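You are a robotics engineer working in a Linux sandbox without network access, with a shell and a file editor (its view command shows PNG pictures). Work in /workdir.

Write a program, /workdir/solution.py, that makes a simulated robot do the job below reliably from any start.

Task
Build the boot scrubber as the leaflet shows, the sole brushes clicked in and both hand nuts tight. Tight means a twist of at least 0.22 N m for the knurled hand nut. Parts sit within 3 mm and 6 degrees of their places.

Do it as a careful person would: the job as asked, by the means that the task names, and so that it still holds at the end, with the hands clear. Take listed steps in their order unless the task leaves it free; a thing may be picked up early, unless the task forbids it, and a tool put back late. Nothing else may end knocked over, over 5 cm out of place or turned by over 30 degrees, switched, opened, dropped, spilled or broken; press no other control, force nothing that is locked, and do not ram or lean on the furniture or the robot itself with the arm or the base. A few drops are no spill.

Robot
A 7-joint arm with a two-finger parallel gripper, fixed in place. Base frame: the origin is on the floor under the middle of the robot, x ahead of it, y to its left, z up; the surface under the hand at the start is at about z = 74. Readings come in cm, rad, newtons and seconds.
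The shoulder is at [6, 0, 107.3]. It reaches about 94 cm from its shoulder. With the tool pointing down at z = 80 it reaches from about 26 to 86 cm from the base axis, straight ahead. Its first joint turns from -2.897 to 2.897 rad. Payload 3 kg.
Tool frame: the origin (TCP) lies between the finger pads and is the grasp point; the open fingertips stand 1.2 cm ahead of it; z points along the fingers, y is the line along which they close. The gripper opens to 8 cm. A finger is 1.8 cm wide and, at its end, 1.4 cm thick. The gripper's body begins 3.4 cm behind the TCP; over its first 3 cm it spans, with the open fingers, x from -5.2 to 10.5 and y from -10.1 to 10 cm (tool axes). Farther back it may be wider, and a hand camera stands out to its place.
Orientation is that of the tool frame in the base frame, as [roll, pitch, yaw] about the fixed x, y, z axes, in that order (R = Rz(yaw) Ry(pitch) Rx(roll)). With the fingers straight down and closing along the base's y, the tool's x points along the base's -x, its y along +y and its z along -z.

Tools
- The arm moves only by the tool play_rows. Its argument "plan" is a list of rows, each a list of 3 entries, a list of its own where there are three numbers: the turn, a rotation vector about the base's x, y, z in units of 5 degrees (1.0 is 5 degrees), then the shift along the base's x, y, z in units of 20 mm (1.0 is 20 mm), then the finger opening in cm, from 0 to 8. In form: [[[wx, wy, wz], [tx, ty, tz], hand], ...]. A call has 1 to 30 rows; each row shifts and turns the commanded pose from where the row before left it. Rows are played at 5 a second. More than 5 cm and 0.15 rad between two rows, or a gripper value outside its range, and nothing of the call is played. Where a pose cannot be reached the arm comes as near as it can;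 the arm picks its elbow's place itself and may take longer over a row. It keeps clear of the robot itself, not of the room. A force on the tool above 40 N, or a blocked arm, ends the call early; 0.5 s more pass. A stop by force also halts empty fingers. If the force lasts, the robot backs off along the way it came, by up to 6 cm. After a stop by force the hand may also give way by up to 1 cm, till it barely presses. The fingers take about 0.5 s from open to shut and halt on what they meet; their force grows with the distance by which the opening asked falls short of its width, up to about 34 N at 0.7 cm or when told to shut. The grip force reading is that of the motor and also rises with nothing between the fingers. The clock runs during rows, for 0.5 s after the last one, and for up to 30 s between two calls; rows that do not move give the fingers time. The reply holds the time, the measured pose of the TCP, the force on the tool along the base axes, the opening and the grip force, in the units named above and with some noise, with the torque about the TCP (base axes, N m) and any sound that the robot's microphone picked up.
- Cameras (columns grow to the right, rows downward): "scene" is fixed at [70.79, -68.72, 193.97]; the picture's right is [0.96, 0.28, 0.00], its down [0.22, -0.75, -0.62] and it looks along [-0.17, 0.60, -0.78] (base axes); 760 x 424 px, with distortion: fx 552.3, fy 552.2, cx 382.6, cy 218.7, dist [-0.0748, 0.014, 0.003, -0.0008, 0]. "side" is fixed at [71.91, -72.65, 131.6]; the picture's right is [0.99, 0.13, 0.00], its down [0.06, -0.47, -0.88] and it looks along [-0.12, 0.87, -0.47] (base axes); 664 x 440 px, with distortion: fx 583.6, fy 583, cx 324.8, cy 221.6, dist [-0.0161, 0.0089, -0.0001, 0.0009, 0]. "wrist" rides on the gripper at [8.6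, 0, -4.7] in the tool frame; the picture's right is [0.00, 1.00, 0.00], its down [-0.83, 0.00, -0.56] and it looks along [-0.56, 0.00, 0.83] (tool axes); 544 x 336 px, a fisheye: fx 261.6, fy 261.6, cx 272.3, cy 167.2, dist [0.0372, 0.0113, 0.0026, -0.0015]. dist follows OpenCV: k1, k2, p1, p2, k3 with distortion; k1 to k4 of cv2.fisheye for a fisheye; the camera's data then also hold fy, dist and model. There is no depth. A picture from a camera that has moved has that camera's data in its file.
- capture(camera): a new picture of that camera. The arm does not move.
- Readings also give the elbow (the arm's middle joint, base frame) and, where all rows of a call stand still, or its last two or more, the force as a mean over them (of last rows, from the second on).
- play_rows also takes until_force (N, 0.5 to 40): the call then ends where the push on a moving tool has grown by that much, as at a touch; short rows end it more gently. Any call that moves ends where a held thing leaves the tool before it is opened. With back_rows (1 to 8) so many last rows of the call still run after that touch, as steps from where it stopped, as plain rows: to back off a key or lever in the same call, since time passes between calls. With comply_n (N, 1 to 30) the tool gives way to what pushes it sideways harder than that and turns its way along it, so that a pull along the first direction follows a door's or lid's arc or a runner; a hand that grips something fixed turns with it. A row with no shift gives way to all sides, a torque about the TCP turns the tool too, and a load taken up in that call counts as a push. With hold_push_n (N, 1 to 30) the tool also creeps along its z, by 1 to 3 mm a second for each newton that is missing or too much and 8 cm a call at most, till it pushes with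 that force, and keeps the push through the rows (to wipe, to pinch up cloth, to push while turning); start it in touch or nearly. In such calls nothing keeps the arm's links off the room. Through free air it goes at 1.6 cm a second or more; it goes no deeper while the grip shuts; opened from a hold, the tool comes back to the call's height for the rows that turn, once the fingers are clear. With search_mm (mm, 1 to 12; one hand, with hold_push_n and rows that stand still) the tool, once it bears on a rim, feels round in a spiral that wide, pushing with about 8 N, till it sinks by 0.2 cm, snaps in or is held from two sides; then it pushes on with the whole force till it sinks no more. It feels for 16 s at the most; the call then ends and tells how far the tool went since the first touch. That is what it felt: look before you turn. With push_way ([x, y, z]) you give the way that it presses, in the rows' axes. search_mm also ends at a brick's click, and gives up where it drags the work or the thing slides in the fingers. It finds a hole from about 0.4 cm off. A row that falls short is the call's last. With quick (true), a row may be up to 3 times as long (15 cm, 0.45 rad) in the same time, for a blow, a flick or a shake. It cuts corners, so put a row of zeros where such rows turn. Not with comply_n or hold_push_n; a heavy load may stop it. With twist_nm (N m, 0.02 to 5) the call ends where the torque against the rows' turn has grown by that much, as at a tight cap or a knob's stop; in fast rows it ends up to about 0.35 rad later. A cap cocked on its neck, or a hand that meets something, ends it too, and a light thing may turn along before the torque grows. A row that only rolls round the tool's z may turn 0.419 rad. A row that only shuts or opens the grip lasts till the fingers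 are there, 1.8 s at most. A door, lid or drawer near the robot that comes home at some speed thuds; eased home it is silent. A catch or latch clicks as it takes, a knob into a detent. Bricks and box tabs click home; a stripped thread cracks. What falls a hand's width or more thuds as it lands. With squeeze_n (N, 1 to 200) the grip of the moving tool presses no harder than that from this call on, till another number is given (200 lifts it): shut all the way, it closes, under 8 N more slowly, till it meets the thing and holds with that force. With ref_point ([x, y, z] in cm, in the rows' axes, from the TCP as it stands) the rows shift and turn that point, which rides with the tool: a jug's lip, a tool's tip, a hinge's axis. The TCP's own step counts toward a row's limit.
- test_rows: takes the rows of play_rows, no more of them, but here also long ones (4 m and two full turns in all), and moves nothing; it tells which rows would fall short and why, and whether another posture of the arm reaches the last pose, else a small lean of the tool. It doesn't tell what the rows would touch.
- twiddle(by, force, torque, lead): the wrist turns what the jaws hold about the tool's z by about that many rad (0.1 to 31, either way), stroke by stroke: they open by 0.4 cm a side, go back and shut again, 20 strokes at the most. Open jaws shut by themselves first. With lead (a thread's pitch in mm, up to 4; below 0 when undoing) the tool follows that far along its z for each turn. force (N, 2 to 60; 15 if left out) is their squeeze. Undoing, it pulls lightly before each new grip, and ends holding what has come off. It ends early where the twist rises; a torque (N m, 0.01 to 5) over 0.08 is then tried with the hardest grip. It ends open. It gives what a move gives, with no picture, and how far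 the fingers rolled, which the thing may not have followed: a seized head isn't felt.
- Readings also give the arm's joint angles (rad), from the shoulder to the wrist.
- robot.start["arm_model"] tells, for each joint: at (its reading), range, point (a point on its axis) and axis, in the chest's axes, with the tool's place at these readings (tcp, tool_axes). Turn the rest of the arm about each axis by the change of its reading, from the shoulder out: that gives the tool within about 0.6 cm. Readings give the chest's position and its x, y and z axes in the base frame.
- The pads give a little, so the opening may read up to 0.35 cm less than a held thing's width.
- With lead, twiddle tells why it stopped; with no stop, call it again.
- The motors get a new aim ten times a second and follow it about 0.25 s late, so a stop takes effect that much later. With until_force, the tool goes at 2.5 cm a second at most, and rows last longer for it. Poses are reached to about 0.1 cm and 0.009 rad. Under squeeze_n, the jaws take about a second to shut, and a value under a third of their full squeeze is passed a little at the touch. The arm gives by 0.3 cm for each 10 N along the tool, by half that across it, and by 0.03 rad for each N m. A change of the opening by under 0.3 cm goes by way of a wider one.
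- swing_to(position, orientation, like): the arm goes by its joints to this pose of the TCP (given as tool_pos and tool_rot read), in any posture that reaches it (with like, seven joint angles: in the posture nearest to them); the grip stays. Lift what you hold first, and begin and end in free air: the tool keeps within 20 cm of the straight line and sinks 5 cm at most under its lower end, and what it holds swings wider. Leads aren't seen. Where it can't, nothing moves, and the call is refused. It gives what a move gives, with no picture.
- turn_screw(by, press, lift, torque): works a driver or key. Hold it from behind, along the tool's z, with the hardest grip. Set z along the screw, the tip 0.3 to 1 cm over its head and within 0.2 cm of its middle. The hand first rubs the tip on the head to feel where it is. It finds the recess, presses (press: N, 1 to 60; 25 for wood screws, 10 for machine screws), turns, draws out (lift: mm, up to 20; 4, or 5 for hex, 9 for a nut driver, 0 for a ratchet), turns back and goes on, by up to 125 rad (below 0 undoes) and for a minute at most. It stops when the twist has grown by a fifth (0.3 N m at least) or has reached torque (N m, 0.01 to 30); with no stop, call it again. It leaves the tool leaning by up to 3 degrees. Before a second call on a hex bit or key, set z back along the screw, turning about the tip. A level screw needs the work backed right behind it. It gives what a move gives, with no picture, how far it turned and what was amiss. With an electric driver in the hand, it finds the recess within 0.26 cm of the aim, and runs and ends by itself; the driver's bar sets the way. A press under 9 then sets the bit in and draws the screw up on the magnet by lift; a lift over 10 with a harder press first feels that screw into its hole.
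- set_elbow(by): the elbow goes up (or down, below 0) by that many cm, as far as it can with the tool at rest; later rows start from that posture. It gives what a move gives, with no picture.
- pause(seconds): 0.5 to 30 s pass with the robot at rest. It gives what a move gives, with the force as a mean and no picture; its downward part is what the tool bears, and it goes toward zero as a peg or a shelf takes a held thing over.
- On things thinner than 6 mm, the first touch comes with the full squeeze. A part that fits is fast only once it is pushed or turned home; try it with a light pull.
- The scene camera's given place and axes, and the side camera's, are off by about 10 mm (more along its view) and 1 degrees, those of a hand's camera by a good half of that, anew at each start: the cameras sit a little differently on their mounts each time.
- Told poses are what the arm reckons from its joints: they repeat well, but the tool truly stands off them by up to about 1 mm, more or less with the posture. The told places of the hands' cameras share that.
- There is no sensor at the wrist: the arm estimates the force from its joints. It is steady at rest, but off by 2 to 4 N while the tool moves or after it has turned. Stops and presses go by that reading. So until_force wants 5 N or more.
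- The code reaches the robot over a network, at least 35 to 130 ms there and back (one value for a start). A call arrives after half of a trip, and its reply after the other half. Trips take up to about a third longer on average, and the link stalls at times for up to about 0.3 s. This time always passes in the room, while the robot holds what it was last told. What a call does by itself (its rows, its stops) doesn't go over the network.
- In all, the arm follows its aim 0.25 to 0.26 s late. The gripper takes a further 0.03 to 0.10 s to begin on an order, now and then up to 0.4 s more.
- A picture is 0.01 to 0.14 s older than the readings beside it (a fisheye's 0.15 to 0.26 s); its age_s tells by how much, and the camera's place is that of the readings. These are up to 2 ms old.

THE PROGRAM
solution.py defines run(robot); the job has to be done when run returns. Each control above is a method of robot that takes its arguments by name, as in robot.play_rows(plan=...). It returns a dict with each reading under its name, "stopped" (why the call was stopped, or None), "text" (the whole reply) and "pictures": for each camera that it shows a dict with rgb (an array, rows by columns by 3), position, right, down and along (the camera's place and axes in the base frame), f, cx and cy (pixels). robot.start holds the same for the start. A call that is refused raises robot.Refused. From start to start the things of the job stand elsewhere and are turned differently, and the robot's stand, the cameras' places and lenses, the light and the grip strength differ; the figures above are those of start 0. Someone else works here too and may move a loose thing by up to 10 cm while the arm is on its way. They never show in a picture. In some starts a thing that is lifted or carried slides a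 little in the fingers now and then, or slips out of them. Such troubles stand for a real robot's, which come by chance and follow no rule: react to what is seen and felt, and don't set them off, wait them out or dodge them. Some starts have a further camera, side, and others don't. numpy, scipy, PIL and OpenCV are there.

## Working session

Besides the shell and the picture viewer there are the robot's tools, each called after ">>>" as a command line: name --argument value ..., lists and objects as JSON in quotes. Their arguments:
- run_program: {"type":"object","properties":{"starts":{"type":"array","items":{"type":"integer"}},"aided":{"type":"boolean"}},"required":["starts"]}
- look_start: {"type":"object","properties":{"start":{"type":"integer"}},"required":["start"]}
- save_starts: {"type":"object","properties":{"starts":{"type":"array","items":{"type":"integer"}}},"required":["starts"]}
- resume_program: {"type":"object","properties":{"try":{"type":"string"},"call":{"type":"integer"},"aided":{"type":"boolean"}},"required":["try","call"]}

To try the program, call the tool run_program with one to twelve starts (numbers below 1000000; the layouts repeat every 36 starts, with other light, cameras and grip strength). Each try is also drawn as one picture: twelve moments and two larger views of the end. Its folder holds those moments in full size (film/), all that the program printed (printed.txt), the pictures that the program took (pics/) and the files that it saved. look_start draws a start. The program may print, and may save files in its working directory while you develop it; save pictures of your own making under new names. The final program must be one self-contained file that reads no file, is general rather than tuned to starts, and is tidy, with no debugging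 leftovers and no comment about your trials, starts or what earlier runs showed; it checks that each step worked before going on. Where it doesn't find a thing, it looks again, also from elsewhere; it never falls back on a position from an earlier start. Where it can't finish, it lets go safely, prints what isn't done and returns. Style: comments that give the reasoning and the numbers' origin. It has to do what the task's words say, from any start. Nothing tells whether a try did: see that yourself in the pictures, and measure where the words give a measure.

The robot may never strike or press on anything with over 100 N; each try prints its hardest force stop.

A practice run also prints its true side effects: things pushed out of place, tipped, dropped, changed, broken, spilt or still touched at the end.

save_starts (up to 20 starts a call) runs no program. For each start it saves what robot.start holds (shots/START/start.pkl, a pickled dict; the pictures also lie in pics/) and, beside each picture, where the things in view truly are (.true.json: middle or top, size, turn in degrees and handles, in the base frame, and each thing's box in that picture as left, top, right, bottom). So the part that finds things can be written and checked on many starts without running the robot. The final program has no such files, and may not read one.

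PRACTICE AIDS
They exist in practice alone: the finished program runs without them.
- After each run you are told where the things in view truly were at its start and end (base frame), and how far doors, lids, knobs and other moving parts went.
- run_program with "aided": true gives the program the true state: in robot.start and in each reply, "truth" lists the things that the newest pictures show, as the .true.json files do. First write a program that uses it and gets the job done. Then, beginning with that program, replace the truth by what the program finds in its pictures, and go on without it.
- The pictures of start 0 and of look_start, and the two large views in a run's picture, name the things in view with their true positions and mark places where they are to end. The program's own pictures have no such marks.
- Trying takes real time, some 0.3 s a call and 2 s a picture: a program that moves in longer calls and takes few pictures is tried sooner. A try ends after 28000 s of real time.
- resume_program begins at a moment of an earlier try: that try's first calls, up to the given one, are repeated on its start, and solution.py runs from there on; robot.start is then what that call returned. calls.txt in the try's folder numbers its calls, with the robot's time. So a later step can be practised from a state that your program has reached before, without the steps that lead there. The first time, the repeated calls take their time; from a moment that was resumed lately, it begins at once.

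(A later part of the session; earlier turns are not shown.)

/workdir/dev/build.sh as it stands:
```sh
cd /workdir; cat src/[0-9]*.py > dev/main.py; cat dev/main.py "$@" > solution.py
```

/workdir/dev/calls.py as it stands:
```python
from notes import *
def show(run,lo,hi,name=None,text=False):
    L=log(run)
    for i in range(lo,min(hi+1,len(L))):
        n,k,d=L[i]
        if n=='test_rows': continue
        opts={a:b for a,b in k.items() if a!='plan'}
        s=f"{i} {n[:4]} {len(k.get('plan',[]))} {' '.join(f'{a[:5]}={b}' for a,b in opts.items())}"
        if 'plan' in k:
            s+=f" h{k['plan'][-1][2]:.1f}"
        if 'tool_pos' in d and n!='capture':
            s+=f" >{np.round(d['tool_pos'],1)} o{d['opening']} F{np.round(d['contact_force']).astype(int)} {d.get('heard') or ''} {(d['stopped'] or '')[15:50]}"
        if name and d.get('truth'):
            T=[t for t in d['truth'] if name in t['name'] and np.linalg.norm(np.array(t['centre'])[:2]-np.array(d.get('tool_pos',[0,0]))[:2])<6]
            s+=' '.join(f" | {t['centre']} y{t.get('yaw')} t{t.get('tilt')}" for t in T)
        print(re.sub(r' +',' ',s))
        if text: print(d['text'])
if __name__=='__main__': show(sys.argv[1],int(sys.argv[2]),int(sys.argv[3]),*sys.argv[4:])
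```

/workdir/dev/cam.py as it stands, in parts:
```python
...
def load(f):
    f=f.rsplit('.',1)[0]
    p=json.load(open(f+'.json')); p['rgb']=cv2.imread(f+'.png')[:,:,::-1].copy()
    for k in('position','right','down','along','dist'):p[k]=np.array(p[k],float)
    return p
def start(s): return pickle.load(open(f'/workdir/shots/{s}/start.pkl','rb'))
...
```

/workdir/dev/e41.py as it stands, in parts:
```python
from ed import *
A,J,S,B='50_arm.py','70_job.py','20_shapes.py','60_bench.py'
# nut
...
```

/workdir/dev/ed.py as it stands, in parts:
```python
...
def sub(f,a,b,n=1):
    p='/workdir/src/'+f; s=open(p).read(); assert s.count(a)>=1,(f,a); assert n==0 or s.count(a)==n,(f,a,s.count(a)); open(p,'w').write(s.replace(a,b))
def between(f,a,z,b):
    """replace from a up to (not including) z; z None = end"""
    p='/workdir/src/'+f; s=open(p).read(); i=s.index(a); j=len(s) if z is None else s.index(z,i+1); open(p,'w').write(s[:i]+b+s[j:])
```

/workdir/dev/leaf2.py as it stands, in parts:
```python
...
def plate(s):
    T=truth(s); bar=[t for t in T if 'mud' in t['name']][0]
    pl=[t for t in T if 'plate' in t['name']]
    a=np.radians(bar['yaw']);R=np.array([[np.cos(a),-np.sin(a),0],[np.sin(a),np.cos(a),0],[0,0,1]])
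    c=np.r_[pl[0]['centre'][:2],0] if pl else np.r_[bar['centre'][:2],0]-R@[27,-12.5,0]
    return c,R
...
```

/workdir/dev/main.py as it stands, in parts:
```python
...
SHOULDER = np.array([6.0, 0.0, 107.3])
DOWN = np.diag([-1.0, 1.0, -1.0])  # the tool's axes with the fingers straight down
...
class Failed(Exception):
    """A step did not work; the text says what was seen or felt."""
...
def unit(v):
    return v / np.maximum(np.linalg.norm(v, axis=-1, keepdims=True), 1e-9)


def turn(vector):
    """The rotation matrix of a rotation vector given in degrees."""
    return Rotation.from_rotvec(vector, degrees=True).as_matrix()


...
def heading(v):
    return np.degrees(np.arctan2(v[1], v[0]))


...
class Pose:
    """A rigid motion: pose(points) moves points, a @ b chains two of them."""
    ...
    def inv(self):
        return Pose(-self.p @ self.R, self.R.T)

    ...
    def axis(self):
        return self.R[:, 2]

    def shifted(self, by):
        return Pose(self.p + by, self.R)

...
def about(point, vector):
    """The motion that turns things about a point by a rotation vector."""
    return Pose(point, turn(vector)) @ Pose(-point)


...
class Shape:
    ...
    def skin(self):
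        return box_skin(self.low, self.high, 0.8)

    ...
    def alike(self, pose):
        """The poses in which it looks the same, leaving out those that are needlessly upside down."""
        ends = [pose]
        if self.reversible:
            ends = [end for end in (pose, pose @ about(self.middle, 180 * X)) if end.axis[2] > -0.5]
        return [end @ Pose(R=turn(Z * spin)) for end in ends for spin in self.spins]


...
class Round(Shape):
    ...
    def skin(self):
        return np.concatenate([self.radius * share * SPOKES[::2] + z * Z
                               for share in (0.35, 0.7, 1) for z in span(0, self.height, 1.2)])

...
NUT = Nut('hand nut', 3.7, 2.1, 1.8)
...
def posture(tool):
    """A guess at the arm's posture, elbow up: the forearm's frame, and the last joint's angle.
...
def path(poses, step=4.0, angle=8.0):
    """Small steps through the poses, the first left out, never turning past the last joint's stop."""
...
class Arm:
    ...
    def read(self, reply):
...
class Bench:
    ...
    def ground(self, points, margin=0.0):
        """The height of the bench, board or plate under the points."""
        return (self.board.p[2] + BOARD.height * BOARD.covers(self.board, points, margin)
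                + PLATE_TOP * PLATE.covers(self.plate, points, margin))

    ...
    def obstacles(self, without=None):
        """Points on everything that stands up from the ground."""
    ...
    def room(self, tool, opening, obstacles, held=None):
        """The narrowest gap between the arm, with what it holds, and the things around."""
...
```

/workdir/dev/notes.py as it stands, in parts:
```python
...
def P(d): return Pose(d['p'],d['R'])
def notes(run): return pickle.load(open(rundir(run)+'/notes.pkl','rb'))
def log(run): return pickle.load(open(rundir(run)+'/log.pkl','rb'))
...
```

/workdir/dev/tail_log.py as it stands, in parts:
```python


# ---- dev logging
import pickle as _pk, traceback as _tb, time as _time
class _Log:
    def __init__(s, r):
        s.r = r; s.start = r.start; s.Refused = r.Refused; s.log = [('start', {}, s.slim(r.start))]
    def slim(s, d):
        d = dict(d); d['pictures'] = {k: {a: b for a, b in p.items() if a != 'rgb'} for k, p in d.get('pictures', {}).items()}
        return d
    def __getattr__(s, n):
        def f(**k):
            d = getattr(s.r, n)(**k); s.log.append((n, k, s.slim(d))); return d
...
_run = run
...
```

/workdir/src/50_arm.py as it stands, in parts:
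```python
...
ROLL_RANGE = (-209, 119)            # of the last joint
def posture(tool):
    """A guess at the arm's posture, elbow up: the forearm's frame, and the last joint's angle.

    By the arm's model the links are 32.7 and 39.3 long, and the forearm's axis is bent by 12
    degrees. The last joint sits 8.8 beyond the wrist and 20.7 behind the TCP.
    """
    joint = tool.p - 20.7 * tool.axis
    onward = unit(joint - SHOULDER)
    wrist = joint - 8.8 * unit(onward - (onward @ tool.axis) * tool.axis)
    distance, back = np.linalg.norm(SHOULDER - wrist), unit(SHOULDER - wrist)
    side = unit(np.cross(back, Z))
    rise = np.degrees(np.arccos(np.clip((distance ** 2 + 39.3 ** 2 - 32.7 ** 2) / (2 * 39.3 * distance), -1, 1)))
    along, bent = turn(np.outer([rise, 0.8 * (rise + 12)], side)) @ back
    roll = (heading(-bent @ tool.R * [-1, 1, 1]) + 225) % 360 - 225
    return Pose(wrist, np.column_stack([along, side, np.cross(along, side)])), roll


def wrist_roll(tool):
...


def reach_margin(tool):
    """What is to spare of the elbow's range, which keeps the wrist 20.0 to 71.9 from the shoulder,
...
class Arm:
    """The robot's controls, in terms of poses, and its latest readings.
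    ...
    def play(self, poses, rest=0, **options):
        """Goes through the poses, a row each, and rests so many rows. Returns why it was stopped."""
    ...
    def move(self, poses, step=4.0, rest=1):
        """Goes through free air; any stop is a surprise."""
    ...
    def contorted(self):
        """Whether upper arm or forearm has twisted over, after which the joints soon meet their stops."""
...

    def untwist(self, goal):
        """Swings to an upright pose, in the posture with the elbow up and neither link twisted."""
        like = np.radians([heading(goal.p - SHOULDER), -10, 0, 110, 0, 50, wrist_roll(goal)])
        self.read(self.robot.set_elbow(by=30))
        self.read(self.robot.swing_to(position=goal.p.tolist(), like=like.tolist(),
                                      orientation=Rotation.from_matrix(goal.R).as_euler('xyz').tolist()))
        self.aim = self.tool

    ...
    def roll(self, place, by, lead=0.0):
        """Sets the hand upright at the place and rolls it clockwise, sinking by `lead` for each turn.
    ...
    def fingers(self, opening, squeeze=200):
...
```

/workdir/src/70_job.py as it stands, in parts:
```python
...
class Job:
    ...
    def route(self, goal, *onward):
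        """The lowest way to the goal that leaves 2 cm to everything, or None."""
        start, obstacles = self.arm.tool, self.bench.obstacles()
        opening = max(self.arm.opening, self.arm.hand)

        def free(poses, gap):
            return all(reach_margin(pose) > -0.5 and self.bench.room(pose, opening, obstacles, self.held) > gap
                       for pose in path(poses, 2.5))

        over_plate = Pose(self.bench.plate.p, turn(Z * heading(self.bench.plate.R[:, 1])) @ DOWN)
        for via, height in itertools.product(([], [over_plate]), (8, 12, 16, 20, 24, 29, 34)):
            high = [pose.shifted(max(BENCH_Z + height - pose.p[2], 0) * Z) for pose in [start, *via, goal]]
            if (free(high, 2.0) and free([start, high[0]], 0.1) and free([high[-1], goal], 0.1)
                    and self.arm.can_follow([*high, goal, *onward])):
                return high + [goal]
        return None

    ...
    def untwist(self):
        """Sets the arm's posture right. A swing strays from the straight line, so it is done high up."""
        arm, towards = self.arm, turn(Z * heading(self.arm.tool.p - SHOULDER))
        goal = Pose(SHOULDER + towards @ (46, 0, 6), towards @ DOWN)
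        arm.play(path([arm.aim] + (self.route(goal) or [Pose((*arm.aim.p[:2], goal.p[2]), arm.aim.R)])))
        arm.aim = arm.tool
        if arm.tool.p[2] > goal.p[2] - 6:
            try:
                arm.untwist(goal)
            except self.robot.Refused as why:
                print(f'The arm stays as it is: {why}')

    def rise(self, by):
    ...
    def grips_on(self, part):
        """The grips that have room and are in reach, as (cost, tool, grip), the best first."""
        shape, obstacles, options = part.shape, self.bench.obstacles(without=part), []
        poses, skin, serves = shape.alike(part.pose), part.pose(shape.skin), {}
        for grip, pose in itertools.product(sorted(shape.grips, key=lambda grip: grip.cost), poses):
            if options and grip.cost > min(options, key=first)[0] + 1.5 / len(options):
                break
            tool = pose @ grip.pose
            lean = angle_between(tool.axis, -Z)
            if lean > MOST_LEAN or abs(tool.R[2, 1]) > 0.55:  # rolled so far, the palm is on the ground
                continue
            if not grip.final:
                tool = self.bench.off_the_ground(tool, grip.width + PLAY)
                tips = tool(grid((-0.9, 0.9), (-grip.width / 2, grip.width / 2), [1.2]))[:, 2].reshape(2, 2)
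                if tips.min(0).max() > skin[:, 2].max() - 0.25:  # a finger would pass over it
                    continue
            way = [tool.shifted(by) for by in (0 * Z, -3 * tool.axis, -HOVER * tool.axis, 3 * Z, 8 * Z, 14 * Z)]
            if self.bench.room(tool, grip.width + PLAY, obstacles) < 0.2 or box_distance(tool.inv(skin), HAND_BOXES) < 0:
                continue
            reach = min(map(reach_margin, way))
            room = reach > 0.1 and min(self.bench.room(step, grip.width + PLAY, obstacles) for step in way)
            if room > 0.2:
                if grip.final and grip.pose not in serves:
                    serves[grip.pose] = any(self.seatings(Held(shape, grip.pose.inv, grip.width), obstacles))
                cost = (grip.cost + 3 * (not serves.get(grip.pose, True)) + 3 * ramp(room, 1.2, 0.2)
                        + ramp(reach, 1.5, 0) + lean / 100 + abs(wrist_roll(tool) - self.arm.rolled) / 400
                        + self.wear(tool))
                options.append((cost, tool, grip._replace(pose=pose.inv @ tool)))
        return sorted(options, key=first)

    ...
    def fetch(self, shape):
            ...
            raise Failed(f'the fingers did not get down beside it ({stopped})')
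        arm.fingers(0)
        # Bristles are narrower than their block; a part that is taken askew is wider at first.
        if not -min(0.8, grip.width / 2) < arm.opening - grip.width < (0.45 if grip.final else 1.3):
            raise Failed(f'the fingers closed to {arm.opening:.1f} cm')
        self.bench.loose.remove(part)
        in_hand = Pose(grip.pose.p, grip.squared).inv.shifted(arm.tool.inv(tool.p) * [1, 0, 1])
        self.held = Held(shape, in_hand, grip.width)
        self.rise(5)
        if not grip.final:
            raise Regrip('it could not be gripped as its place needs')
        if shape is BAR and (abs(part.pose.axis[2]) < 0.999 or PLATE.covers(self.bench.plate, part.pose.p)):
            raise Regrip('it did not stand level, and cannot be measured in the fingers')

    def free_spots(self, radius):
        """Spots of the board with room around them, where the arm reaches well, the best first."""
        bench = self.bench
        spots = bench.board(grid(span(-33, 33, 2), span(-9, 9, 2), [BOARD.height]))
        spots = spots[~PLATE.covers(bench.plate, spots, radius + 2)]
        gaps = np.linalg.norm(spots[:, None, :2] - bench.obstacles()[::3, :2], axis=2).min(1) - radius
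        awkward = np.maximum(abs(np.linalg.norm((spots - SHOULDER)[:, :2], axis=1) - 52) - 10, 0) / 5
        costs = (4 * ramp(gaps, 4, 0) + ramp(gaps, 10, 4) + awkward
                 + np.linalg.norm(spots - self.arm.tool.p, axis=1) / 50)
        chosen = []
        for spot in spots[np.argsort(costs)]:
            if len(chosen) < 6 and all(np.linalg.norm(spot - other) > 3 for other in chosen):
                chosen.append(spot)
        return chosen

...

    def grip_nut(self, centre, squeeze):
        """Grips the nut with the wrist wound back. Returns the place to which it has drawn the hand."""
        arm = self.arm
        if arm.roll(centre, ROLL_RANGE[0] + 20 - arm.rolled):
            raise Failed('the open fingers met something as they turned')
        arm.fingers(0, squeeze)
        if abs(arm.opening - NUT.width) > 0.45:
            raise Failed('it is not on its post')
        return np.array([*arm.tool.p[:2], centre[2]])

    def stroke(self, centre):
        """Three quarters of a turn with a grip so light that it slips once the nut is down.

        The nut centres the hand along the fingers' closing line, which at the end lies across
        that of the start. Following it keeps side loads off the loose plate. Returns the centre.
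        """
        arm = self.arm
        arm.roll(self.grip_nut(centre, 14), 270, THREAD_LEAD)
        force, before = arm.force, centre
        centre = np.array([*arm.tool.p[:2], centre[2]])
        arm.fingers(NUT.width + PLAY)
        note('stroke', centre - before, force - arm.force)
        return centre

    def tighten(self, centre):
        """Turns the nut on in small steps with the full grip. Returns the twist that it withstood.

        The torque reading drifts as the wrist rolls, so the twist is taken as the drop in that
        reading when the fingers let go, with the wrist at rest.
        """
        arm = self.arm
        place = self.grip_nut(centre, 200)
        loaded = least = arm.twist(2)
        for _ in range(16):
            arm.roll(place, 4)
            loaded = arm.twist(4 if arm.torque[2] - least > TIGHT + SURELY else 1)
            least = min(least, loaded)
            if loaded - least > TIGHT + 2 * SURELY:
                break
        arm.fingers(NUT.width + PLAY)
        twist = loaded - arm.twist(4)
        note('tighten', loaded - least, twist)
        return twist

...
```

```bash
cd /workdir; cat src/40_find.py; cd dev; export OMP_NUM_THREADS=1; cat > x2.py <<'E'
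from notes import *
for dd in sorted(glob.glob('/workdir/runs/01[4568]*')+glob.glob('/workdir/runs/020*')):
    run=os.path.basename(dd)
    n=[n for _,n in notes(run) if n[0]=='survey'][0]
    print(run[1:3],run[9:], P(n[1]).p[2].round(2), P(n[2]).p[2].round(2), end=' | ')
E
python x2.py
```

```text
# ---------------------------------------------------------------------------------------------
# Finding things
# ---------------------------------------------------------------------------------------------

def balance(camera, colours, true_colour):
    """Sets the camera's gains so that the middle one of these colours comes out as the true one."""
    gains = np.median(true_colour / unit(colours.reshape(-1, 3) + 1), axis=0)
    camera.gains = gains / gains.mean()


def spot_plate(view):
    """The plate to within a few cm from one picture, its front toward the robot, or None."""
    spots = grid(span(10, 90, 1.5), span(-60, 60, 1.5), [BENCH_Z + BOARD.size[2]])
    patch = grid(span(-10, 10, 4), span(-10, 10, 4), [PLATE_TOP])
    pixels = view.project(spots[:, None] + patch)
    green = (view.sample('green', pixels) * view.sample('clear', pixels)).mean(1)
    poses = [Pose(R=turn(Z * yaw)) for yaw in range(0, 180, 5)]
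    plate = best_guesses([view], PLATE, poses, spots[np.argsort(-green)[:300]], 1.2)[0]
    if plate.R[:, 1] @ (plate.p - SHOULDER) < 0:
        plate = plate @ Pose(R=turn(180 * Z))
    return plate if contrast([view], PLATE, plate, probe=1.2)[0] > 0.5 else None


def spot_leaflet(views, plate):
    """The leaflet stands somewhere behind the plate, facing it."""
    poses = [plate @ Pose([0, 0, 12.3], turn(Z * yaw) @ turn(60 * X)) for yaw in range(-15, 16, 3)]
    shifts = grid(span(-24, 24, 1.5), span(23, 47, 1.5), [0]) @ plate.R.T
    guess = best_guesses(views, LEAFLET, poses, shifts, 1.0)[0]
    return refine(views, LEAFLET, guess, np.array([2, 0.5, 1, 0.5, 2, 1]), (10, 5, 3))[0]


CELL = 0.25  # of the plan views; a sleeve's shining end is two cells wide


def plan_view(views, feature, points):
    """The feature at the points as a mean over the views, in which the near ones count most."""
    total, weights = 0.0, 1e-9
    for view in views:
        pixels = view.project(points)
        weight = view.sample('clear', pixels) * (30 / np.linalg.norm(points - view.pose.p, axis=-1)) ** 4
        total, weights = total + weight * view.sample(feature, pixels), weights + weight
    return (total / weights).astype(np.float32)


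def likely_spots(views, shape, attitude, ground, axes):
    """Where a plan view shows the shape's outline in this attitude, as (score, pose), the best first.

    ground: rows and columns of points on the bench, a CELL apart along the first two axes.
    The plan is drawn at the height of the outline, where all views agree on it.
    """
    lying = Pose(R=attitude) @ Pose(-shape.middle)
    lying = lying.shifted(-lying(shape.skin)[:, 2].min() * Z)
    edges = [edge for edge in shape.edges(lying.inv(1000 * Z), attitude[2]) if len(edge.points)]
    heights = lying(np.concatenate([edge.points for edge in edges]))[:, 2]
    level = heights.mean() if edges[0].feature == 'steel' else lying(shape.middle)[2] + 0.3
    yaws = range(0, 360, shape.yaw_step)
    if abs(attitude[2, 2]) > 0.99:
        yaws = range(0, shape.spins[1], shape.yaw_step)
    elif shape.reversible:
        yaws = range(0, 180, shape.yaw_step)
    plans = [np.pad(plan_view(views, edge.feature, ground + level * Z), 32, 'edge') for edge in edges]
    rows, columns = ground.shape[:2]
    scores = np.zeros((len(yaws), rows, columns), np.float32)
    for score, yaw in zip(scores, yaws):
        for plan, edge in zip(plans, edges):
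            pairs = lying(edge.points[:, None] + shape.probe * edge.normals[:, None] * [[-1], [1]])
            for pair in np.round(pairs @ turn(Z * yaw).T / CELL).astype(int) + 32:
                inner, outer = (plan[i:i + rows, j:j + columns] for i, j, _ in pair)
                score += np.clip(inner - outer, -1, 1)
    best = scores.max(0) / len(heights)
    peaks = np.argwhere((best == maximum_filter(best, 9)) & (best > 0.2))
    spots = [(best[i, j], Pose(ground[i, j], axes @ turn(Z * yaws[scores[:, i, j].argmax()])) @ lying)
             for i, j in peaks]
    return sorted(spots, key=first, reverse=True)


def nearest_views(views, point, count=4):
    showing = [view for view in views if view.shows(point)]
    return sorted(showing, key=lambda view: np.linalg.norm(view.pose.p - point))[:count]


LEAST_MERIT = 0.4  # of a part seen again where it was; bare ground gives up to 0.25


def best_fit(views, shape, starts, leeway, reaches=(4, 3, 2), frame=None):
    """The best of the fits from several starts, as (merit, pose). A faultless fit has merit 1."""
    fits = [refine(views, shape, start, leeway, reaches, frame) for start in starts]
    return max((((share + contrast(views, shape, pose)[0]) / 2, pose) for pose, share in fits), key=first)


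def fit_level(views, shape, starts):
    """Fits a part again that lies as at one of the starts, to within a few mm along the ground."""
    frame = Pose(starts[0](shape.middle))
    return best_fit(views, shape, starts, (0.5, 0.5, 0.04, 0.3, 0.3, 5), (9, 5, 3), frame)


def fit_held(view, shape, expected):
    """The part in the fingers, as (merit, pose), if it is turned as it was gripped.

    The fingers close up to 2 mm off their middle, and its weight may have drawn it down.
    """
    shifts = grid(span(-0.2, 0.2, 0.2), span(-3, 0.3, 0.15)) @ [view.tool.R[:, 1], Z]
    starts = [expected] + best_guesses([view], shape, [expected], shifts, shape.probe / 2)
    level = Pose(view.tool.p, turn(Z * heading(view.tool.R[:, 1])))
    return best_fit([view], shape, starts, (0.2, 0.1, 0.2, 0, 0, 0), (10, 6, 3), level)


def fit_slid(view, shape, expected):
    """The part in the fingers if it has turned between the pads, as (merit, pose)."""
    tool = view.tool
    poses = [about(tool.p, tool.R[:, 1] * pitch) @ expected for pitch in range(-24, 25, 6)]
    shifts = grid(span(-1.4, 1.4, 0.2), [0], span(-0.6, 1.0, 0.2)) @ tool.R.T
    starts = [expected] + best_guesses([view], shape, poses, shifts, shape.probe / 2, count=3)
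    return best_fit([view], shape, starts, (0.4, 0.1, 0.3, 0, 4, 0), (10, 6, 3), tool)


14 36 74.53 73.93 | 14 45 74.54 73.93 | 14 46 74.55 73.95 | 14 47 74.56 73.97 | 14 48 74.54 73.94 | 14 59 74.57 73.97 | 14 60 74.55 73.95 | 14 61 74.55 73.94 | 14 63 74.57 73.98 | 14 69 74.54 73.93 | 15 1 74.53 73.92 | 15 12 74.59 73.99 | 15 15 74.54 73.93 | 15 23 74.53 73.92 | 15 27 74.55 73.96 | 15 3 74.54 73.95 | 15 36 74.55 73.94 | 15 9 74.58 73.98 | 16 1 74.56 73.96 | 16 12 74.57 73.97 | 16 15 74.53 73.93 | 16 3 74.54 73.95 | 16 45 74.57 73.96 | 16 47 74.57 73.98 | 16 61 74.56 73.96 | 16 9 74.58 73.97 | 18 1 74.51 73.91 | 18 10 74.52 73.92 | 18 11 74.57 73.97 | 18 12 74.59 73.99 | 18 15 74.54 73.94 | 18 25 74.59 73.99 | 18 33 74.57 73.97 | 18 47 74.57 73.98 | 18 59 74.57 73.97 | 18 61 74.54 73.93 | 20 1 74.52 73.92 | 20 10 74.54 73.94 | 20 11 74.57 73.96 | 20 12 74.57 73.98 | 20 33 74.6 74.01 | 20 47 74.59 74.0 | 20 59 74.57 73.98 | 20 61 74.58 73.97 | 
```

```bash
cd /workdir/dev; export OMP_NUM_THREADS=1; cat > x3.py <<'E'
from calls import *
for pat in sys.argv[1:]:
  for dd in sorted(glob.glob('/workdir/runs/'+pat)):
    run=os.path.basename(dd); L=log(run); N=notes(run)
    for i,(n,k,d) in enumerate(L):
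        if 'passed its limit' in (d.get('stopped') or '') and 'until_force' not in k or 'blocked' in (d.get('stopped') or ''):
            print('==',run,i,d['stopped'][:80],[ (j,m[0],m[1] if isinstance(m[1],str) else '') for j,m in N if j<=i][-1:])
            show(run,i-3,i+2)
E
python x3.py '020*' | cut -c1-170
```

```text
== 020_start12 464 stopped in row 1: the force on the tool passed its limit at 40 N (the readings a [(463, 'stroke', '')]
461 play 13 h0.0 >[48. -1.9 86.2] o3.69 F[ 3 -17 -1] 
462 play 2 squee=200 h5.3 >[48. -1.9 86.2] o5.26 F[ 0 -9 -1] 
463 play 13 h5.3 >[47.9 -1.5 86.2] o5.26 F[1 2 0] 
464 play 2 squee=200 h0.0 >[48. -1.9 86.2] o3.63 F[ 1 4 -2] 1: the force on the tool passed its
465 paus 0 secon=0.5 >[48. -1.9 86.2] o3.63 F[ 0 4 -2] 
466 play 2 h0.0 >[48. -1.9 86.2] o3.63 F[ 4 2 -14] 
== 020_start33 850 stopped in row 11: the force on the tool passed its limit at 48 N (the readings  [(849, 'again', 'mud bar')]
847 play 12 h8.0 >[31.7 39.8 94. ] o8.0 F[-1 -1 0] 
848 capt 0 camer=wrist
850 play 16 h2.2 >[26.2 44.1 88.6] o2.42 F[ 2 -2 0] 11: the force on the tool passed it
851 play 2 squee=200 h3.0 >[26.3 44.1 88.7] o3.0 F[ 2 -1 0] 
852 play 3 h3.0 >[26.3 44.1 91. ] o3.0 F[ 1 -1 0] 
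== 020_start59 139 stopped in row 7: the arm was blocked (forearm on something outside); the comman [(139, 'down', 'sole brush')]
136 play 8 h0.0 >[68.2 8.7 91. ] o3.76 F[0 0 0] 
138 play 24 h0.0 >[73.2 11.7 84. ] o3.76 F[ 0 -2 0] 
139 play 12 until=5 h0.0 >[73.5 11.6 83.4] o3.76 F[-1 1 0] 7: the arm was blocked (forearm on 
140 play 2 squee=200 h4.1 >[73.6 11.7 83.4] o4.06 F[-1 1 0] 
141 play 2 squee=200 h5.4 >[73.6 11.7 83.4] o5.38 F[-1 1 0] 
```

```bash
cd /workdir/dev; export OMP_NUM_THREADS=1; cat > x4.py <<'E'
from calls import *
def state(run,i):
    L=log(run); d=L[i][2]; T=Pose(d['tool_pos'],Rotation.from_euler('xyz',d['tool_rot']).as_matrix())
    n=[n for _,n in notes(run) if n[0]=='survey'][0]; B=Bench(P(n[1])); B.board=P(n[2]); B.leaflet=P(n[3])
    return L,d,T,B
def chain(L,q):
    m=L[0][2]['arm_model']; J=m['joints'] if 'joints' in m else m
    G=Pose(); pts=[]
    for j,a in zip(J,q):
        pts.append(G(j['point'])); G=G@about(np.array(j['point'],float),np.array(j['axis'])*np.degrees(a-j['at']))
    return np.array(pts)+L[0][2]['chest position']
if __name__=='__main__':
  for run,i in (('020_start33',850),('020_start59',139)):
    L,d,T,B=state(run,i)
    print(run,'tool in plate',B.plate.inv(T.p),'axis',T.axis@B.plate.R,'x',T.R[:,0]@B.plate.R,'joints',np.degrees(d['joint angles']).round(),'elbow',B.plate.inv(d['elbow']))
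    print(B.plate.inv(chain(L,d['joint angles'])).round(1)); print('guess wrist',B.plate.inv(posture(T)[0].p),posture(T)[0].R[:,0]@B.plate.R,'leaflet',B.plate.inv(B.leaflet.p), B.room(T,3,B.obstacles()))
  L=log('020_start11')
  for i,(n,k,d) in enumerate(L):
    if '40 N' in (d.get('stopped') or ''): print(i,d['stopped']); show('020_start11',i-2,i+2)
E
python x4.py
```

```text
020_start33 tool in plate [-28.37 -10.77  14.05] axis [ 0.67  0.31 -0.67] x [0.7  0.04 0.72] joints [ 45.  18.  35. 132. -65.  67. -19.] elbow [-16.37 -39.97  60.63]Traceback (most recent call last):
  File "/workdir/dev/x4.py", line 16, in <module>
    print(B.plate.inv(chain(L,d['joint angles'])).round(1)); print('guess wrist',B.plate.inv(posture(T)[0].p),posture(T)[0].R[:,0]@B.plate.R,'leaflet',B.plate.inv(B.leaflet.p), B.room(T,3,B.obstacles()))
                      ~~~~~^^^^^^^^^^^^^^^^^^^^^
  File "/workdir/dev/x4.py", line 10, in chain
    pts.append(G(j['point'])); G=G@about(np.array(j['point'],float),np.array(j['axis'])*np.degrees(a-j['at']))
                 ~^^^^^^^^^
TypeError: string indices must be integers, not 'str'
```

View /workdir/runs/020_start33/film.png

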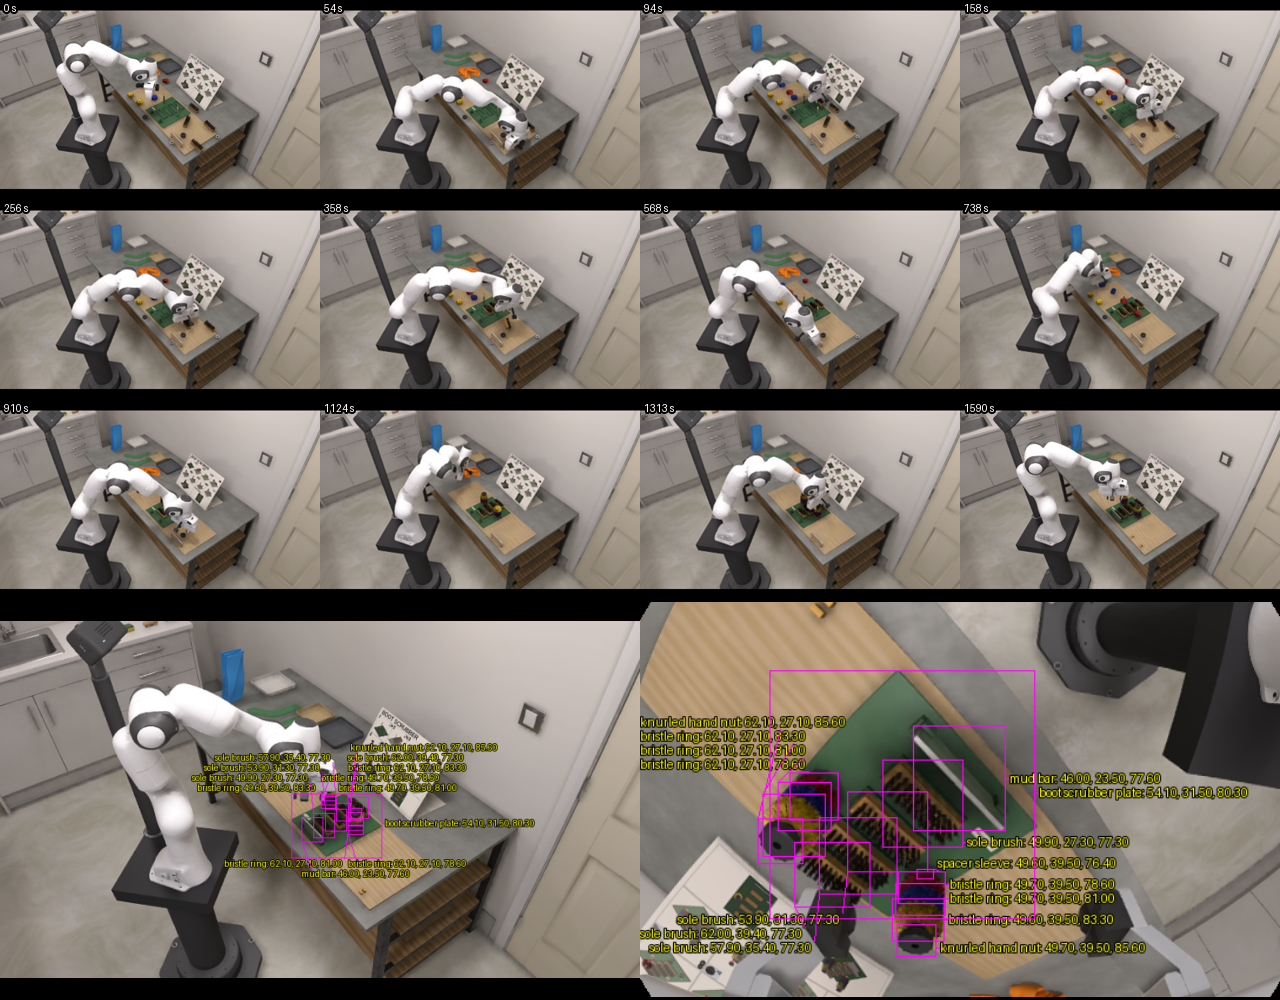

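```bash
cd /workdir/dev; export OMP_NUM_THREADS=1; cat > x5.py <<'E'
from notes import *
L=log('020_start33'); print(str(L[0][2]['arm_model'])[:900])
for s in range(40):
    d=pickle.load(open(f'/workdir/shots/{s}/start.pkl','rb'))
    print(s,*[f"{k} {np.round(p['position']).astype(int)}" for k,p in d['pictures'].items() if k!='wrist'],end=' | ')
E
python x5.py | sed 's/  */ /g'
```

```text
{'at': [0.55519, -0.20455, 0.00122, 2.52497, 0.00122, 0.82083, 0.55432], 'range': [[-2.86234, 2.86234], [-1.72788, 1.72788], [-2.86234, 2.86234], [0.10472, 3.03687], [-2.86234, 2.86234], [-0.57596, 3.12414], [-3.64774, 2.07694]], 'point': [[6.0, 0.0, 0.0], [6.0, 0.0, 0.0], [0.55, -3.38, 30.94], [7.41, 0.88, 32.62], [36.05, 18.69, 12.49], [36.05, 18.69, 12.49], [43.53, 23.33, 1.79]], 'axis': [[0.0, 0.0, 1.0], [-0.527, 0.8498, 0.0], [-0.1726, -0.1071, 0.9792], [-0.528, 0.8492, -0.0002], [0.6216, 0.3863, -0.6814], [-0.5273, 0.8497, 0.0007], [-0.0001, 0.0007, -1.0]], 'slides': [False, False, False, False, False, False, False], 'tcp': [43.52, 23.34, -8.21], 'tool_axes': [[-1.0, -0.0012, 0.0001], [-0.0012, 1.0, 0.0007], [-0.0001, 0.0007, -1.0]]}
0 scene [ 71 -69 194] side [ 72 -73 132] | 1 scene [-43 66 186] side [-44 68 117] | 2 scene [-39 49 186] side [-21 86 127] | 3 scene [ 2 49 158] side [-20 -94 110] | 4 scene [-28 28 155] side [ 88 -47 113] | 5 scene [ 89 47 169] side [-57 91 108] | 6 scene [ 64 -86 160] side [116 -84 122] | 7 scene [ 48 -90 161] side [-38 56 129] | 8 scene [-32 43 157] side [ 60 -97 131] | 9 scene [ 59 -64 142] side [-15 85 118] | 10 scene [-23 51 190] side [-25 54 130] | 11 scene [-14 60 189] side [-19 -83 107] | 12 scene [ 1 -70 161] side [-15 62 122] | 13 scene [-14 70 171] side [ 63 -50 122] | 14 scene [ 60 -94 185] side [-53 65 110] | 15 scene [ 9 67 164] side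 [ 1 -108 127] | 16 scene [ 0 -116 207] side [ 3 -77 118] | 17 scene [ 76 -61 159] side [-86 83 125] | 18 scene [116 -66 158] side [-71 54 138] | 19 scene [ 63 -31 161] side [112 -31 116] | 20 scene [ 80 -31 153] side [ 69 -92 125] | 21 scene [-43 58 165] side [103 -54 129] | 22 scene [ 82 -22 167] side [ 63 -66 119] | 23 scene [ 73 -46 138] side [-54 116 114] | 24 scene [-12 50 154] side [-58 83 111] | 25 scene [ 73 -84 157] side [-38 52 114] | 26 scene [ 68 -49 145] side [ 120 -117 144] | 27 scene [ 14 -45 162] side [ 27 144 120] | 28 scene [ 66 -55 182] side [-66 53 129] | 29 scene [-50 43 183] side [ 80 -57 117] | 30 scene [ 88 -23 157] side [-69 73 118] | 31 scene [ 10 -85 150] side [ 7 -177 140] | 32 scene [-61 59 182] side [ 98 -38 110] | 33 scene [ 72 -98 205] side [-35 63 116] | 34 scene [ 54 -19 156] side [-55 99 109] | 35 scene [ 50 -36 154] side [-59 71 122] | 36 scene [-14 35 160] side [ 67 -111 132] | 37 scene [ 43 -36 160] side [-34 85 113] | 38 scene [ 57 -47 193] side [ 39 -59 109] | 39 scene [ 7 -92 150] side [ -35 -126 116] | 
```

```bash
cd /workdir/dev; export OMP_NUM_THREADS=1; python - <<'E'
import re
s=open('x4.py').read()
a=s.index('def chain'); b=s.index("if __name__")
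s=s[:a]+'''def chain(L,q):
    m=L[0][2]['arm_model']; G=Pose(); pts=[]
    for p,ax,at,a in zip(m['point'],m['axis'],m['at'],q):
        pts.append(G(p)); G=G@about(np.array(p,float),np.array(ax)*np.degrees(a-at))
    return np.array(pts)[[3,4,6]]+L[0][2]['chest position']
'''+s[b:]
s=s.replace("  L=log('020_start11')","    print(np.degrees(L[i-3][2]['joint angles']).round(),L[i-3][2]['clock'],d['clock'],d['text'][:300])\n  L=log('020_start11')")
open('x4.py','w').write(s)
E
python x4.py; python notes.py 020_start33 trouble,grip,down,stock,again 820 870
```

```text
020_start33 tool in plate [-28.37 -10.77  14.05] axis [ 0.67  0.31 -0.67] x [0.7  0.04 0.72] joints [ 45.  18.  35. 132. -65.  67. -19.] elbow [-16.37 -39.97  60.63]
[[-16.4 -39.9  60.6]
 [-35.8 -19.5  33.3]
 [-35.1 -13.8  20.7]]
guess wrist [-37.51 -24.4   29.43] [ 0.38 -0.47  0.79] leaflet [-4.24 34.04 12.71] 13.286506811386914
[ 27.   1.  33. 138. -13.  47. -52.] 1437.5 1441.1 clock: 1441.1
tool_pos: [26.21, 44.08, 88.63]
tool_rot: [-2.869, -0.801, -0.722]
contact_force: [1.7, -2.3, 0.2]
wrist_torque: [0.17, 0.48, 0.39]
opening: 2.42
grasp_force: 0.1
joint angles: [0.791, 0.318, 0.606, 2.304, -1.141, 1.178, -0.335]
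elbow: [14.1, 14.9, 135.19]
joints allow a turn about the
020_start59 tool in plate [32.88 -0.28  8.84] axis [ 0.66 -0.66 -0.35] x [ 0.24 -0.26  0.94] joints [ 37.  67. -20.  64. -42.  89. -50.] elbow [  0.52 -24.81  38.23]
[[  0.5 -24.8  38.2]
 [ 15.7   7.2  21.3]
 [ 26.2   6.3  12.3]]
guess wrist [14.18  6.86 19.1 ] [-0.27 -0.83  0.49] leaflet [-0.31 32.41 12.73] 3.2354440624775833
[  -8.   36.   16.   91.    1.   73. -171.] 243.7 256.3 clock: 256.3
tool_pos: [73.54, 11.62, 83.43]
tool_rot: [-3.112, -1.213, -1.602]
contact_force: [-0.7, 0.7, -0.5]
wrist_torque: [-0.02, -0.11, 0.26]
opening: 3.76
grasp_force: 23.9
joint angles: [0.648, 1.162, -0.351, 1.115, -0.733, 1.548, -0.878]
elbow: [33.31, 17.11, 112.82]
joints allow a turn abo
138 stopped in row 7: the force on the tool passed its limit at 40 N (the readings are from after the stop); the commanded pose is now the measured one
136 play 4 h3.6 >[39.5 -9.5 81.9] o3.61 F[0 1 0] 
137 play 3 h1.0 >[ 39.4 -11. 81.6] o1.03 F[0 1 1] 
138 play 8 until=14 h1.0 >[ 39.4 -11. 80.4] o1.03 F[-1 0 2] snap 7: the force on the tool passed its
139 play 2 h1.0 >[ 39.4 -11. 81.6] o1.03 F[0 0 0] 
826 stock mud bar 0.93[28. 43.]t90 0.84[28. 43.]t92 0.32[41. 32.]t0 0.31[48. 37.]t0
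829 grip ud bar 16.7 tilt 90 lean 20 [30.5 43. 76.2]
833 trouble mud bar it could not be gripped as its place needs
836 down ud bar tilt 90 lean 70 [30.3 44.4 81.1]
849 again mud bar 0.85 [0.2994887506352822, 0.31952829696861385]
851 trouble mud bar the arm stopped on its way (stopped in row 11: the force on the tool passed its limit at 48 N (the readings are from after the stop); the commanded pose is now the measured one)
862 again mud bar 0.02 [0.34839179923113617, 5.752783810937865]
862 stock mud bar 0.91[30. 52.]t90 0.82[30. 52.]t91 0.36[22. 63.]t90 0.32[20. 59.]t90
865 grip ud bar 16.6 tilt 90 lean 20 [32.4 51.6 76.2]
869 trouble mud bar it could not be gripped as its place needs
```

```bash
cd /workdir/dev; export OMP_NUM_THREADS=1; cat ed.py; cat > e42.py <<'E'
from ed import *
J='70_job.py'; A='50_arm.py'
sub(J,"""        opening = max(self.arm.opening, self.arm.hand)

        def free(poses, gap):
            return all(reach_margin(pose) > -0.5 and self.bench.room(pose, opening, obstacles, self.held) > gap
                       for pose in path(poses, 2.5))
""","""        openings = self.arm.opening, self.arm.hand  # the fingers go from one to the other on the way

        def free(poses, gap):
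            return all(reach_margin(pose) > -0.5 and self.bench.room(pose, opening, obstacles, self.held) > gap
                       for pose in path(poses, 2.5) for opening in openings)
""")
sub(J,"""        poses, skin, serves = shape.alike(part.pose), part.pose(shape.skin), {}
""","""        poses, skin, serves = shape.alike(part.pose), part.pose(shape.skin), {}
        top = max(skin[:, 2].max(), self.bench.ground(part.pose(shape.middle)) + shape.size.min())
""")
sub(J,"if tips.min(0).max() > skin[:, 2].max() - 0.25:","if tips.min(0).max() > top - 0.25:")
sub(J,"""        self.rise(5)
        if not grip.final:""","""        self.lift()
        if not grip.final:""")
sub(J,"""    def free_spots(self, radius):""","""    def lift(self):
        \"\"\"Lifts the part, drawing it in from the bench's edge if there is room, lest it fall to the floor.\"\"\"
        tool, bench, obstacles = self.arm.tool, self.bench, self.bench.obstacles()
        inward = np.clip(-9 - bench.board.inv(tool.p)[1], 0, 7) * bench.board.R[:, 1]
        for shift in (inward, inward / 2, 0):
            way = [tool.shifted(1.5 * Z), tool.shifted(shift + 2.5 * Z), tool.shifted(shift + 5 * Z)]
            if all(bench.room(step, self.arm.opening, obstacles, self.held) > 0.4 and reach_margin(step) > 0.5
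                   for step in way[:1] + path(way, 1.5)):
                break
        self.arm.move(way, step=1.5)

    def free_spots(self, radius):""")
between(J,"    def grip_nut(self","    def stroke(","""    def grip_nut(self, centre):
        \"\"\"Grips the nut lightly with the wrist wound back. Returns where it has drawn the hand to.\"\"\"
        arm = self.arm
        if arm.roll(centre, ROLL_RANGE[0] + 20 - arm.rolled):
            raise Failed('the open fingers met something as they turned')
        arm.fingers(0, squeeze=14)
        if abs(arm.opening - NUT.width) > 0.45:
            raise Failed('it is not on its post')
        return np.array([*arm.tool.p[:2], centre[2]])

""")
sub(J,"self.grip_nut(centre, 14)","self.grip_nut(centre)")
sub(J,"""        place = self.grip_nut(centre, 200)
""","""        place = self.grip_nut(centre)
        arm.roll(place, 0)
        arm.fingers(0)
""")
sub(A,"""    return Pose(wrist, np.column_stack([along, side, np.cross(along, side)])), roll""",
"""    hinge = unit(np.cross(tool.axis, along))  # the wrist's, along which the forearm is widest
    return Pose(wrist, np.column_stack([along, hinge, np.cross(along, hinge)])), roll""")
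sub(A,"""        self.read(self.robot.swing_to(position=goal.p.tolist(), like=like.tolist(),
                                      orientation=Rotation.from_matrix(goal.R).as_euler('xyz').tolist()))
""","""        if self.contorted():
            angles = Rotation.from_matrix(goal.R).as_euler('xyz').tolist()
            self.read(self.robot.swing_to(position=goal.p.tolist(), orientation=angles, like=like.tolist()))
""")
E
python e42.py; cd ..; sh dev/build.sh dev/tail_log.py; sed -n '/def grip_nut/,/def stroke/p' src/70_job.py | tail -4; cd dev; python - <<'E'
from calls import *
for run in ('020_start33','020_start59'):
    L=log(run)
    for i,(n,k,d) in enumerate(L):
        if n=='set_elbow': print(run,i,np.degrees(L[i-1][2]['joint angles']).round(),np.degrees(d['joint angles']).round(),L[i+1][0])
E
timeout 500 python fake.py 1 020_start59 020_start12 2>&1 | cut -c1-200
```

```text
import re
def sub(f,a,b,n=1):
    p='/workdir/src/'+f; s=open(p).read(); assert s.count(a)>=1,(f,a); assert n==0 or s.count(a)==n,(f,a,s.count(a)); open(p,'w').write(s.replace(a,b))
def between(f,a,z,b):
    """replace from a up to (not including) z; z None = end"""
    p='/workdir/src/'+f; s=open(p).read(); i=s.index(a); j=len(s) if z is None else s.index(z,i+1); open(p,'w').write(s[:i]+b+s[j:])
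            raise Failed('it is not on its post')
        return np.array([*arm.tool.p[:2], centre[2]])

    def stroke(self, centre):
020_start33 277 [-93.  43. 120. 126. -37.  82.  30.] [-148.   19.  161.  128.   -7.   70.    6.] test_rows
020_start33 286 [-64. -45.  60. 126.  38.  82. -31.] [-29. -23.  37. 128.  14.  71. -11.] swing_to
020_start33 894 [ 51. -18.  11. 128.   3.  69.  -3.] [ 51. -18.  11. 128.   3.  69.  -3.] swing_to
020_start59 208 [ 123.   36. -124.  127.   30.   77.  -24.] [ 157.   20. -149.  128.   11.   70.   -9.] test_rows
020_start59 217 [ 71. -35. -55. 127. -29.  76.  24.] [ 39. -21. -30. 128. -11.  70.   9.] swing_to
start59 sole brush 121 cpu7 g17/41 down t90/40 g3/70
a spacer sleeve could not be fitted {'it had to be pushed clear'}
start59 red ring 489 cpu8 g11/22 down t18/50 g0/0
start59 blue ring 552 cpu11 g11/54 down t18/18 g0/0
start59 yellow ring 619 cpu10 g11/18 down t9/63 g0/0
start59 hand nut 875 cpu60 g17/16 down t103/61 g11/18 down t18/54 g0/0
start59 mud bar 916 cpu4 g5/52 down t0/38 g0/0
start12 sole brush 126 cpu4 g7/52 down t0/46 g0/0
start12 spacer sleeve 194 cpu10 g14/15 down t27/61 g0/0
start12 red ring 261 cpu10 g11/58 down t9/23 g0/0
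start12 yellow ring 371 cpu9 g11/58 down t9/23 g0/0
start12 hand nut 623 cpu42 g17/20 down t97/63 g11/18 down t18/54 g0/0
start12 mud bar 670 cpu3 g3/70 down t0/20 g0/0
```

```bash
cd /workdir/dev; python - <<'E'
from ed import *
sub('70_job.py','''        goal = Pose(SHOULDER + towards @ (46, 0, 6), towards @ DOWN)
''','''        # At this reach the upper arm stands upright and can turn about itself with the hand at rest.
        goal = Pose(SHOULDER + towards @ (55, 0, 6), towards @ DOWN)
''')
sub('50_arm.py',"heading(goal.p - SHOULDER), -10, 0, 110, 0, 50, wrist_roll(goal)","heading(goal.p - SHOULDER), 0, 0, 110, 0, 70, wrist_roll(goal)")
E
grep -n "set_elbow" ../runs/020_start33/calls.txt ../runs/020_start59/calls.txt | cut -c1-120
cat > tail_untw.py <<'E'

def run(robot):
    arm = Arm(robot); towards = turn(Z * heading(arm.tool.p - SHOULDER))
    goal = Pose(SHOULDER + towards @ (55, 0, 6), towards @ DOWN)
    arm.play(path([arm.aim, goal])); print(arm.joints.round())
    try: arm.untwist(goal)
    except robot.Refused as e: print(e)
    print(arm.joints.round(), arm.tool.p, goal.p)
E
cd ..; sh dev/build.sh dev/tail_untw.py
```

```text
../runs/020_start33/calls.txt:277:277 508.7 s set_elbow
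../runs/020_start33/calls.txt:286:286 525.5 s set_elbow
../runs/020_start33/calls.txt:894:894 1524.8 s set_elbow
../runs/020_start59/calls.txt:208:208 379.8 s set_elbow
../runs/020_start59/calls.txt:217:217 397.9 s set_elbow
```

>>> resume_program --try "020_start59" --call 207

```text
start 59: the program ran to its end; ended at 386 s after 4 calls; force stops 0; side effects: bs sole2 on the floor; picture: runs/021_start59/film.png
truly, at the start (base frame, cm): spacer sleeve middle [72.3, 32.1, 75.6], turned -46.0 degrees; bristle ring middle [32.0, 49.6, 75.8], turned 97.0 degrees; bristle ring middle [39.7, 57.3, 75.8], turned -155.0 degrees; bristle ring middle [15.3, 51.5, 75.8], turned 180.0 degrees; spacer sleeve middle [77.4, 33.7, 75.0], turned 112.0 degrees; bristle ring middle [37.7, 70.6, 75.6], turned -176.0 degrees; bristle ring middle [21.8, 69.1, 75.2], turned -12.0 degrees; bristle ring middle [23.3, 37.7, 75.5], turned -162.0 degrees; mud bar middle [60.8, 7.1, 76.8], turned -45.0 degrees; sole brush middle [81.9, 15.8, 76.5], turned 102.0 degrees; sole brush middle [88.3, 26.7, 75.9], turned -66.0 degrees; sole brush middle [45.2, 15.1, 75.9], turned -44.0 degrees; sole brush middle [77.4, 8.3, 76.5], turned -65.0 degrees; knurled hand nut middle [68.6, 21.8, 75.6], turned -131.0 degrees; knurled hand nut middle [55.2, 16.1, 75.6], turned -13.0 degrees; boot scrubber plate middle [50.6, 35.0, 80.3], turned -45.0 degrees
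truly, at the end (base frame, cm): spacer sleeve middle [72.3, 32.1, 75.6], turned -47.0 degrees; bristle ring middle [32.0, 49.6, 75.8], turned 97.0 degrees; bristle ring middle [39.7, 57.3, 75.8], turned -155.0 degrees; bristle ring middle [15.3, 51.6, 75.8], turned 180.0 degrees; spacer sleeve middle [77.4, 33.7, 75.0], turned 112.0 degrees; bristle ring middle [37.7, 70.6, 75.6], turned -176.0 degrees; bristle ring middle [21.8, 69.1, 75.2], turned -12.0 degrees; bristle ring middle [23.3, 37.7, 75.5], turned -162.0 degrees; mud bar middle [61.0, 7.2, 76.9], turned -45.0 degrees; sole brush middle [58.4, 42.9, 77.3], turned 135.0 degrees; sole brush middle [50.3, 34.8, 77.3], turned -45.0 degrees; sole brush middle [63.7, 0.2, 1.9], turned -18.0 degrees; sole brush middle [54.4, 38.8, 77.3], turned -45.0 degrees; knurled hand nut middle [68.6, 21.8, 75.6], turned -131.0 degrees; knurled hand nut middle [55.2, 16.1, 75.6], turned -13.0 degrees
[103.  18. -99. 111.  19.  73. -14.]
[ 31.  -2. -19. 111.  -0.  70.   0.] [ 59.97  10.85 113.27] [ 59.91675078  10.86204333 113.3       ]
```

```bash
cd /workdir; sh dev/build.sh dev/tail_log.py
```

```text
(no output)
```

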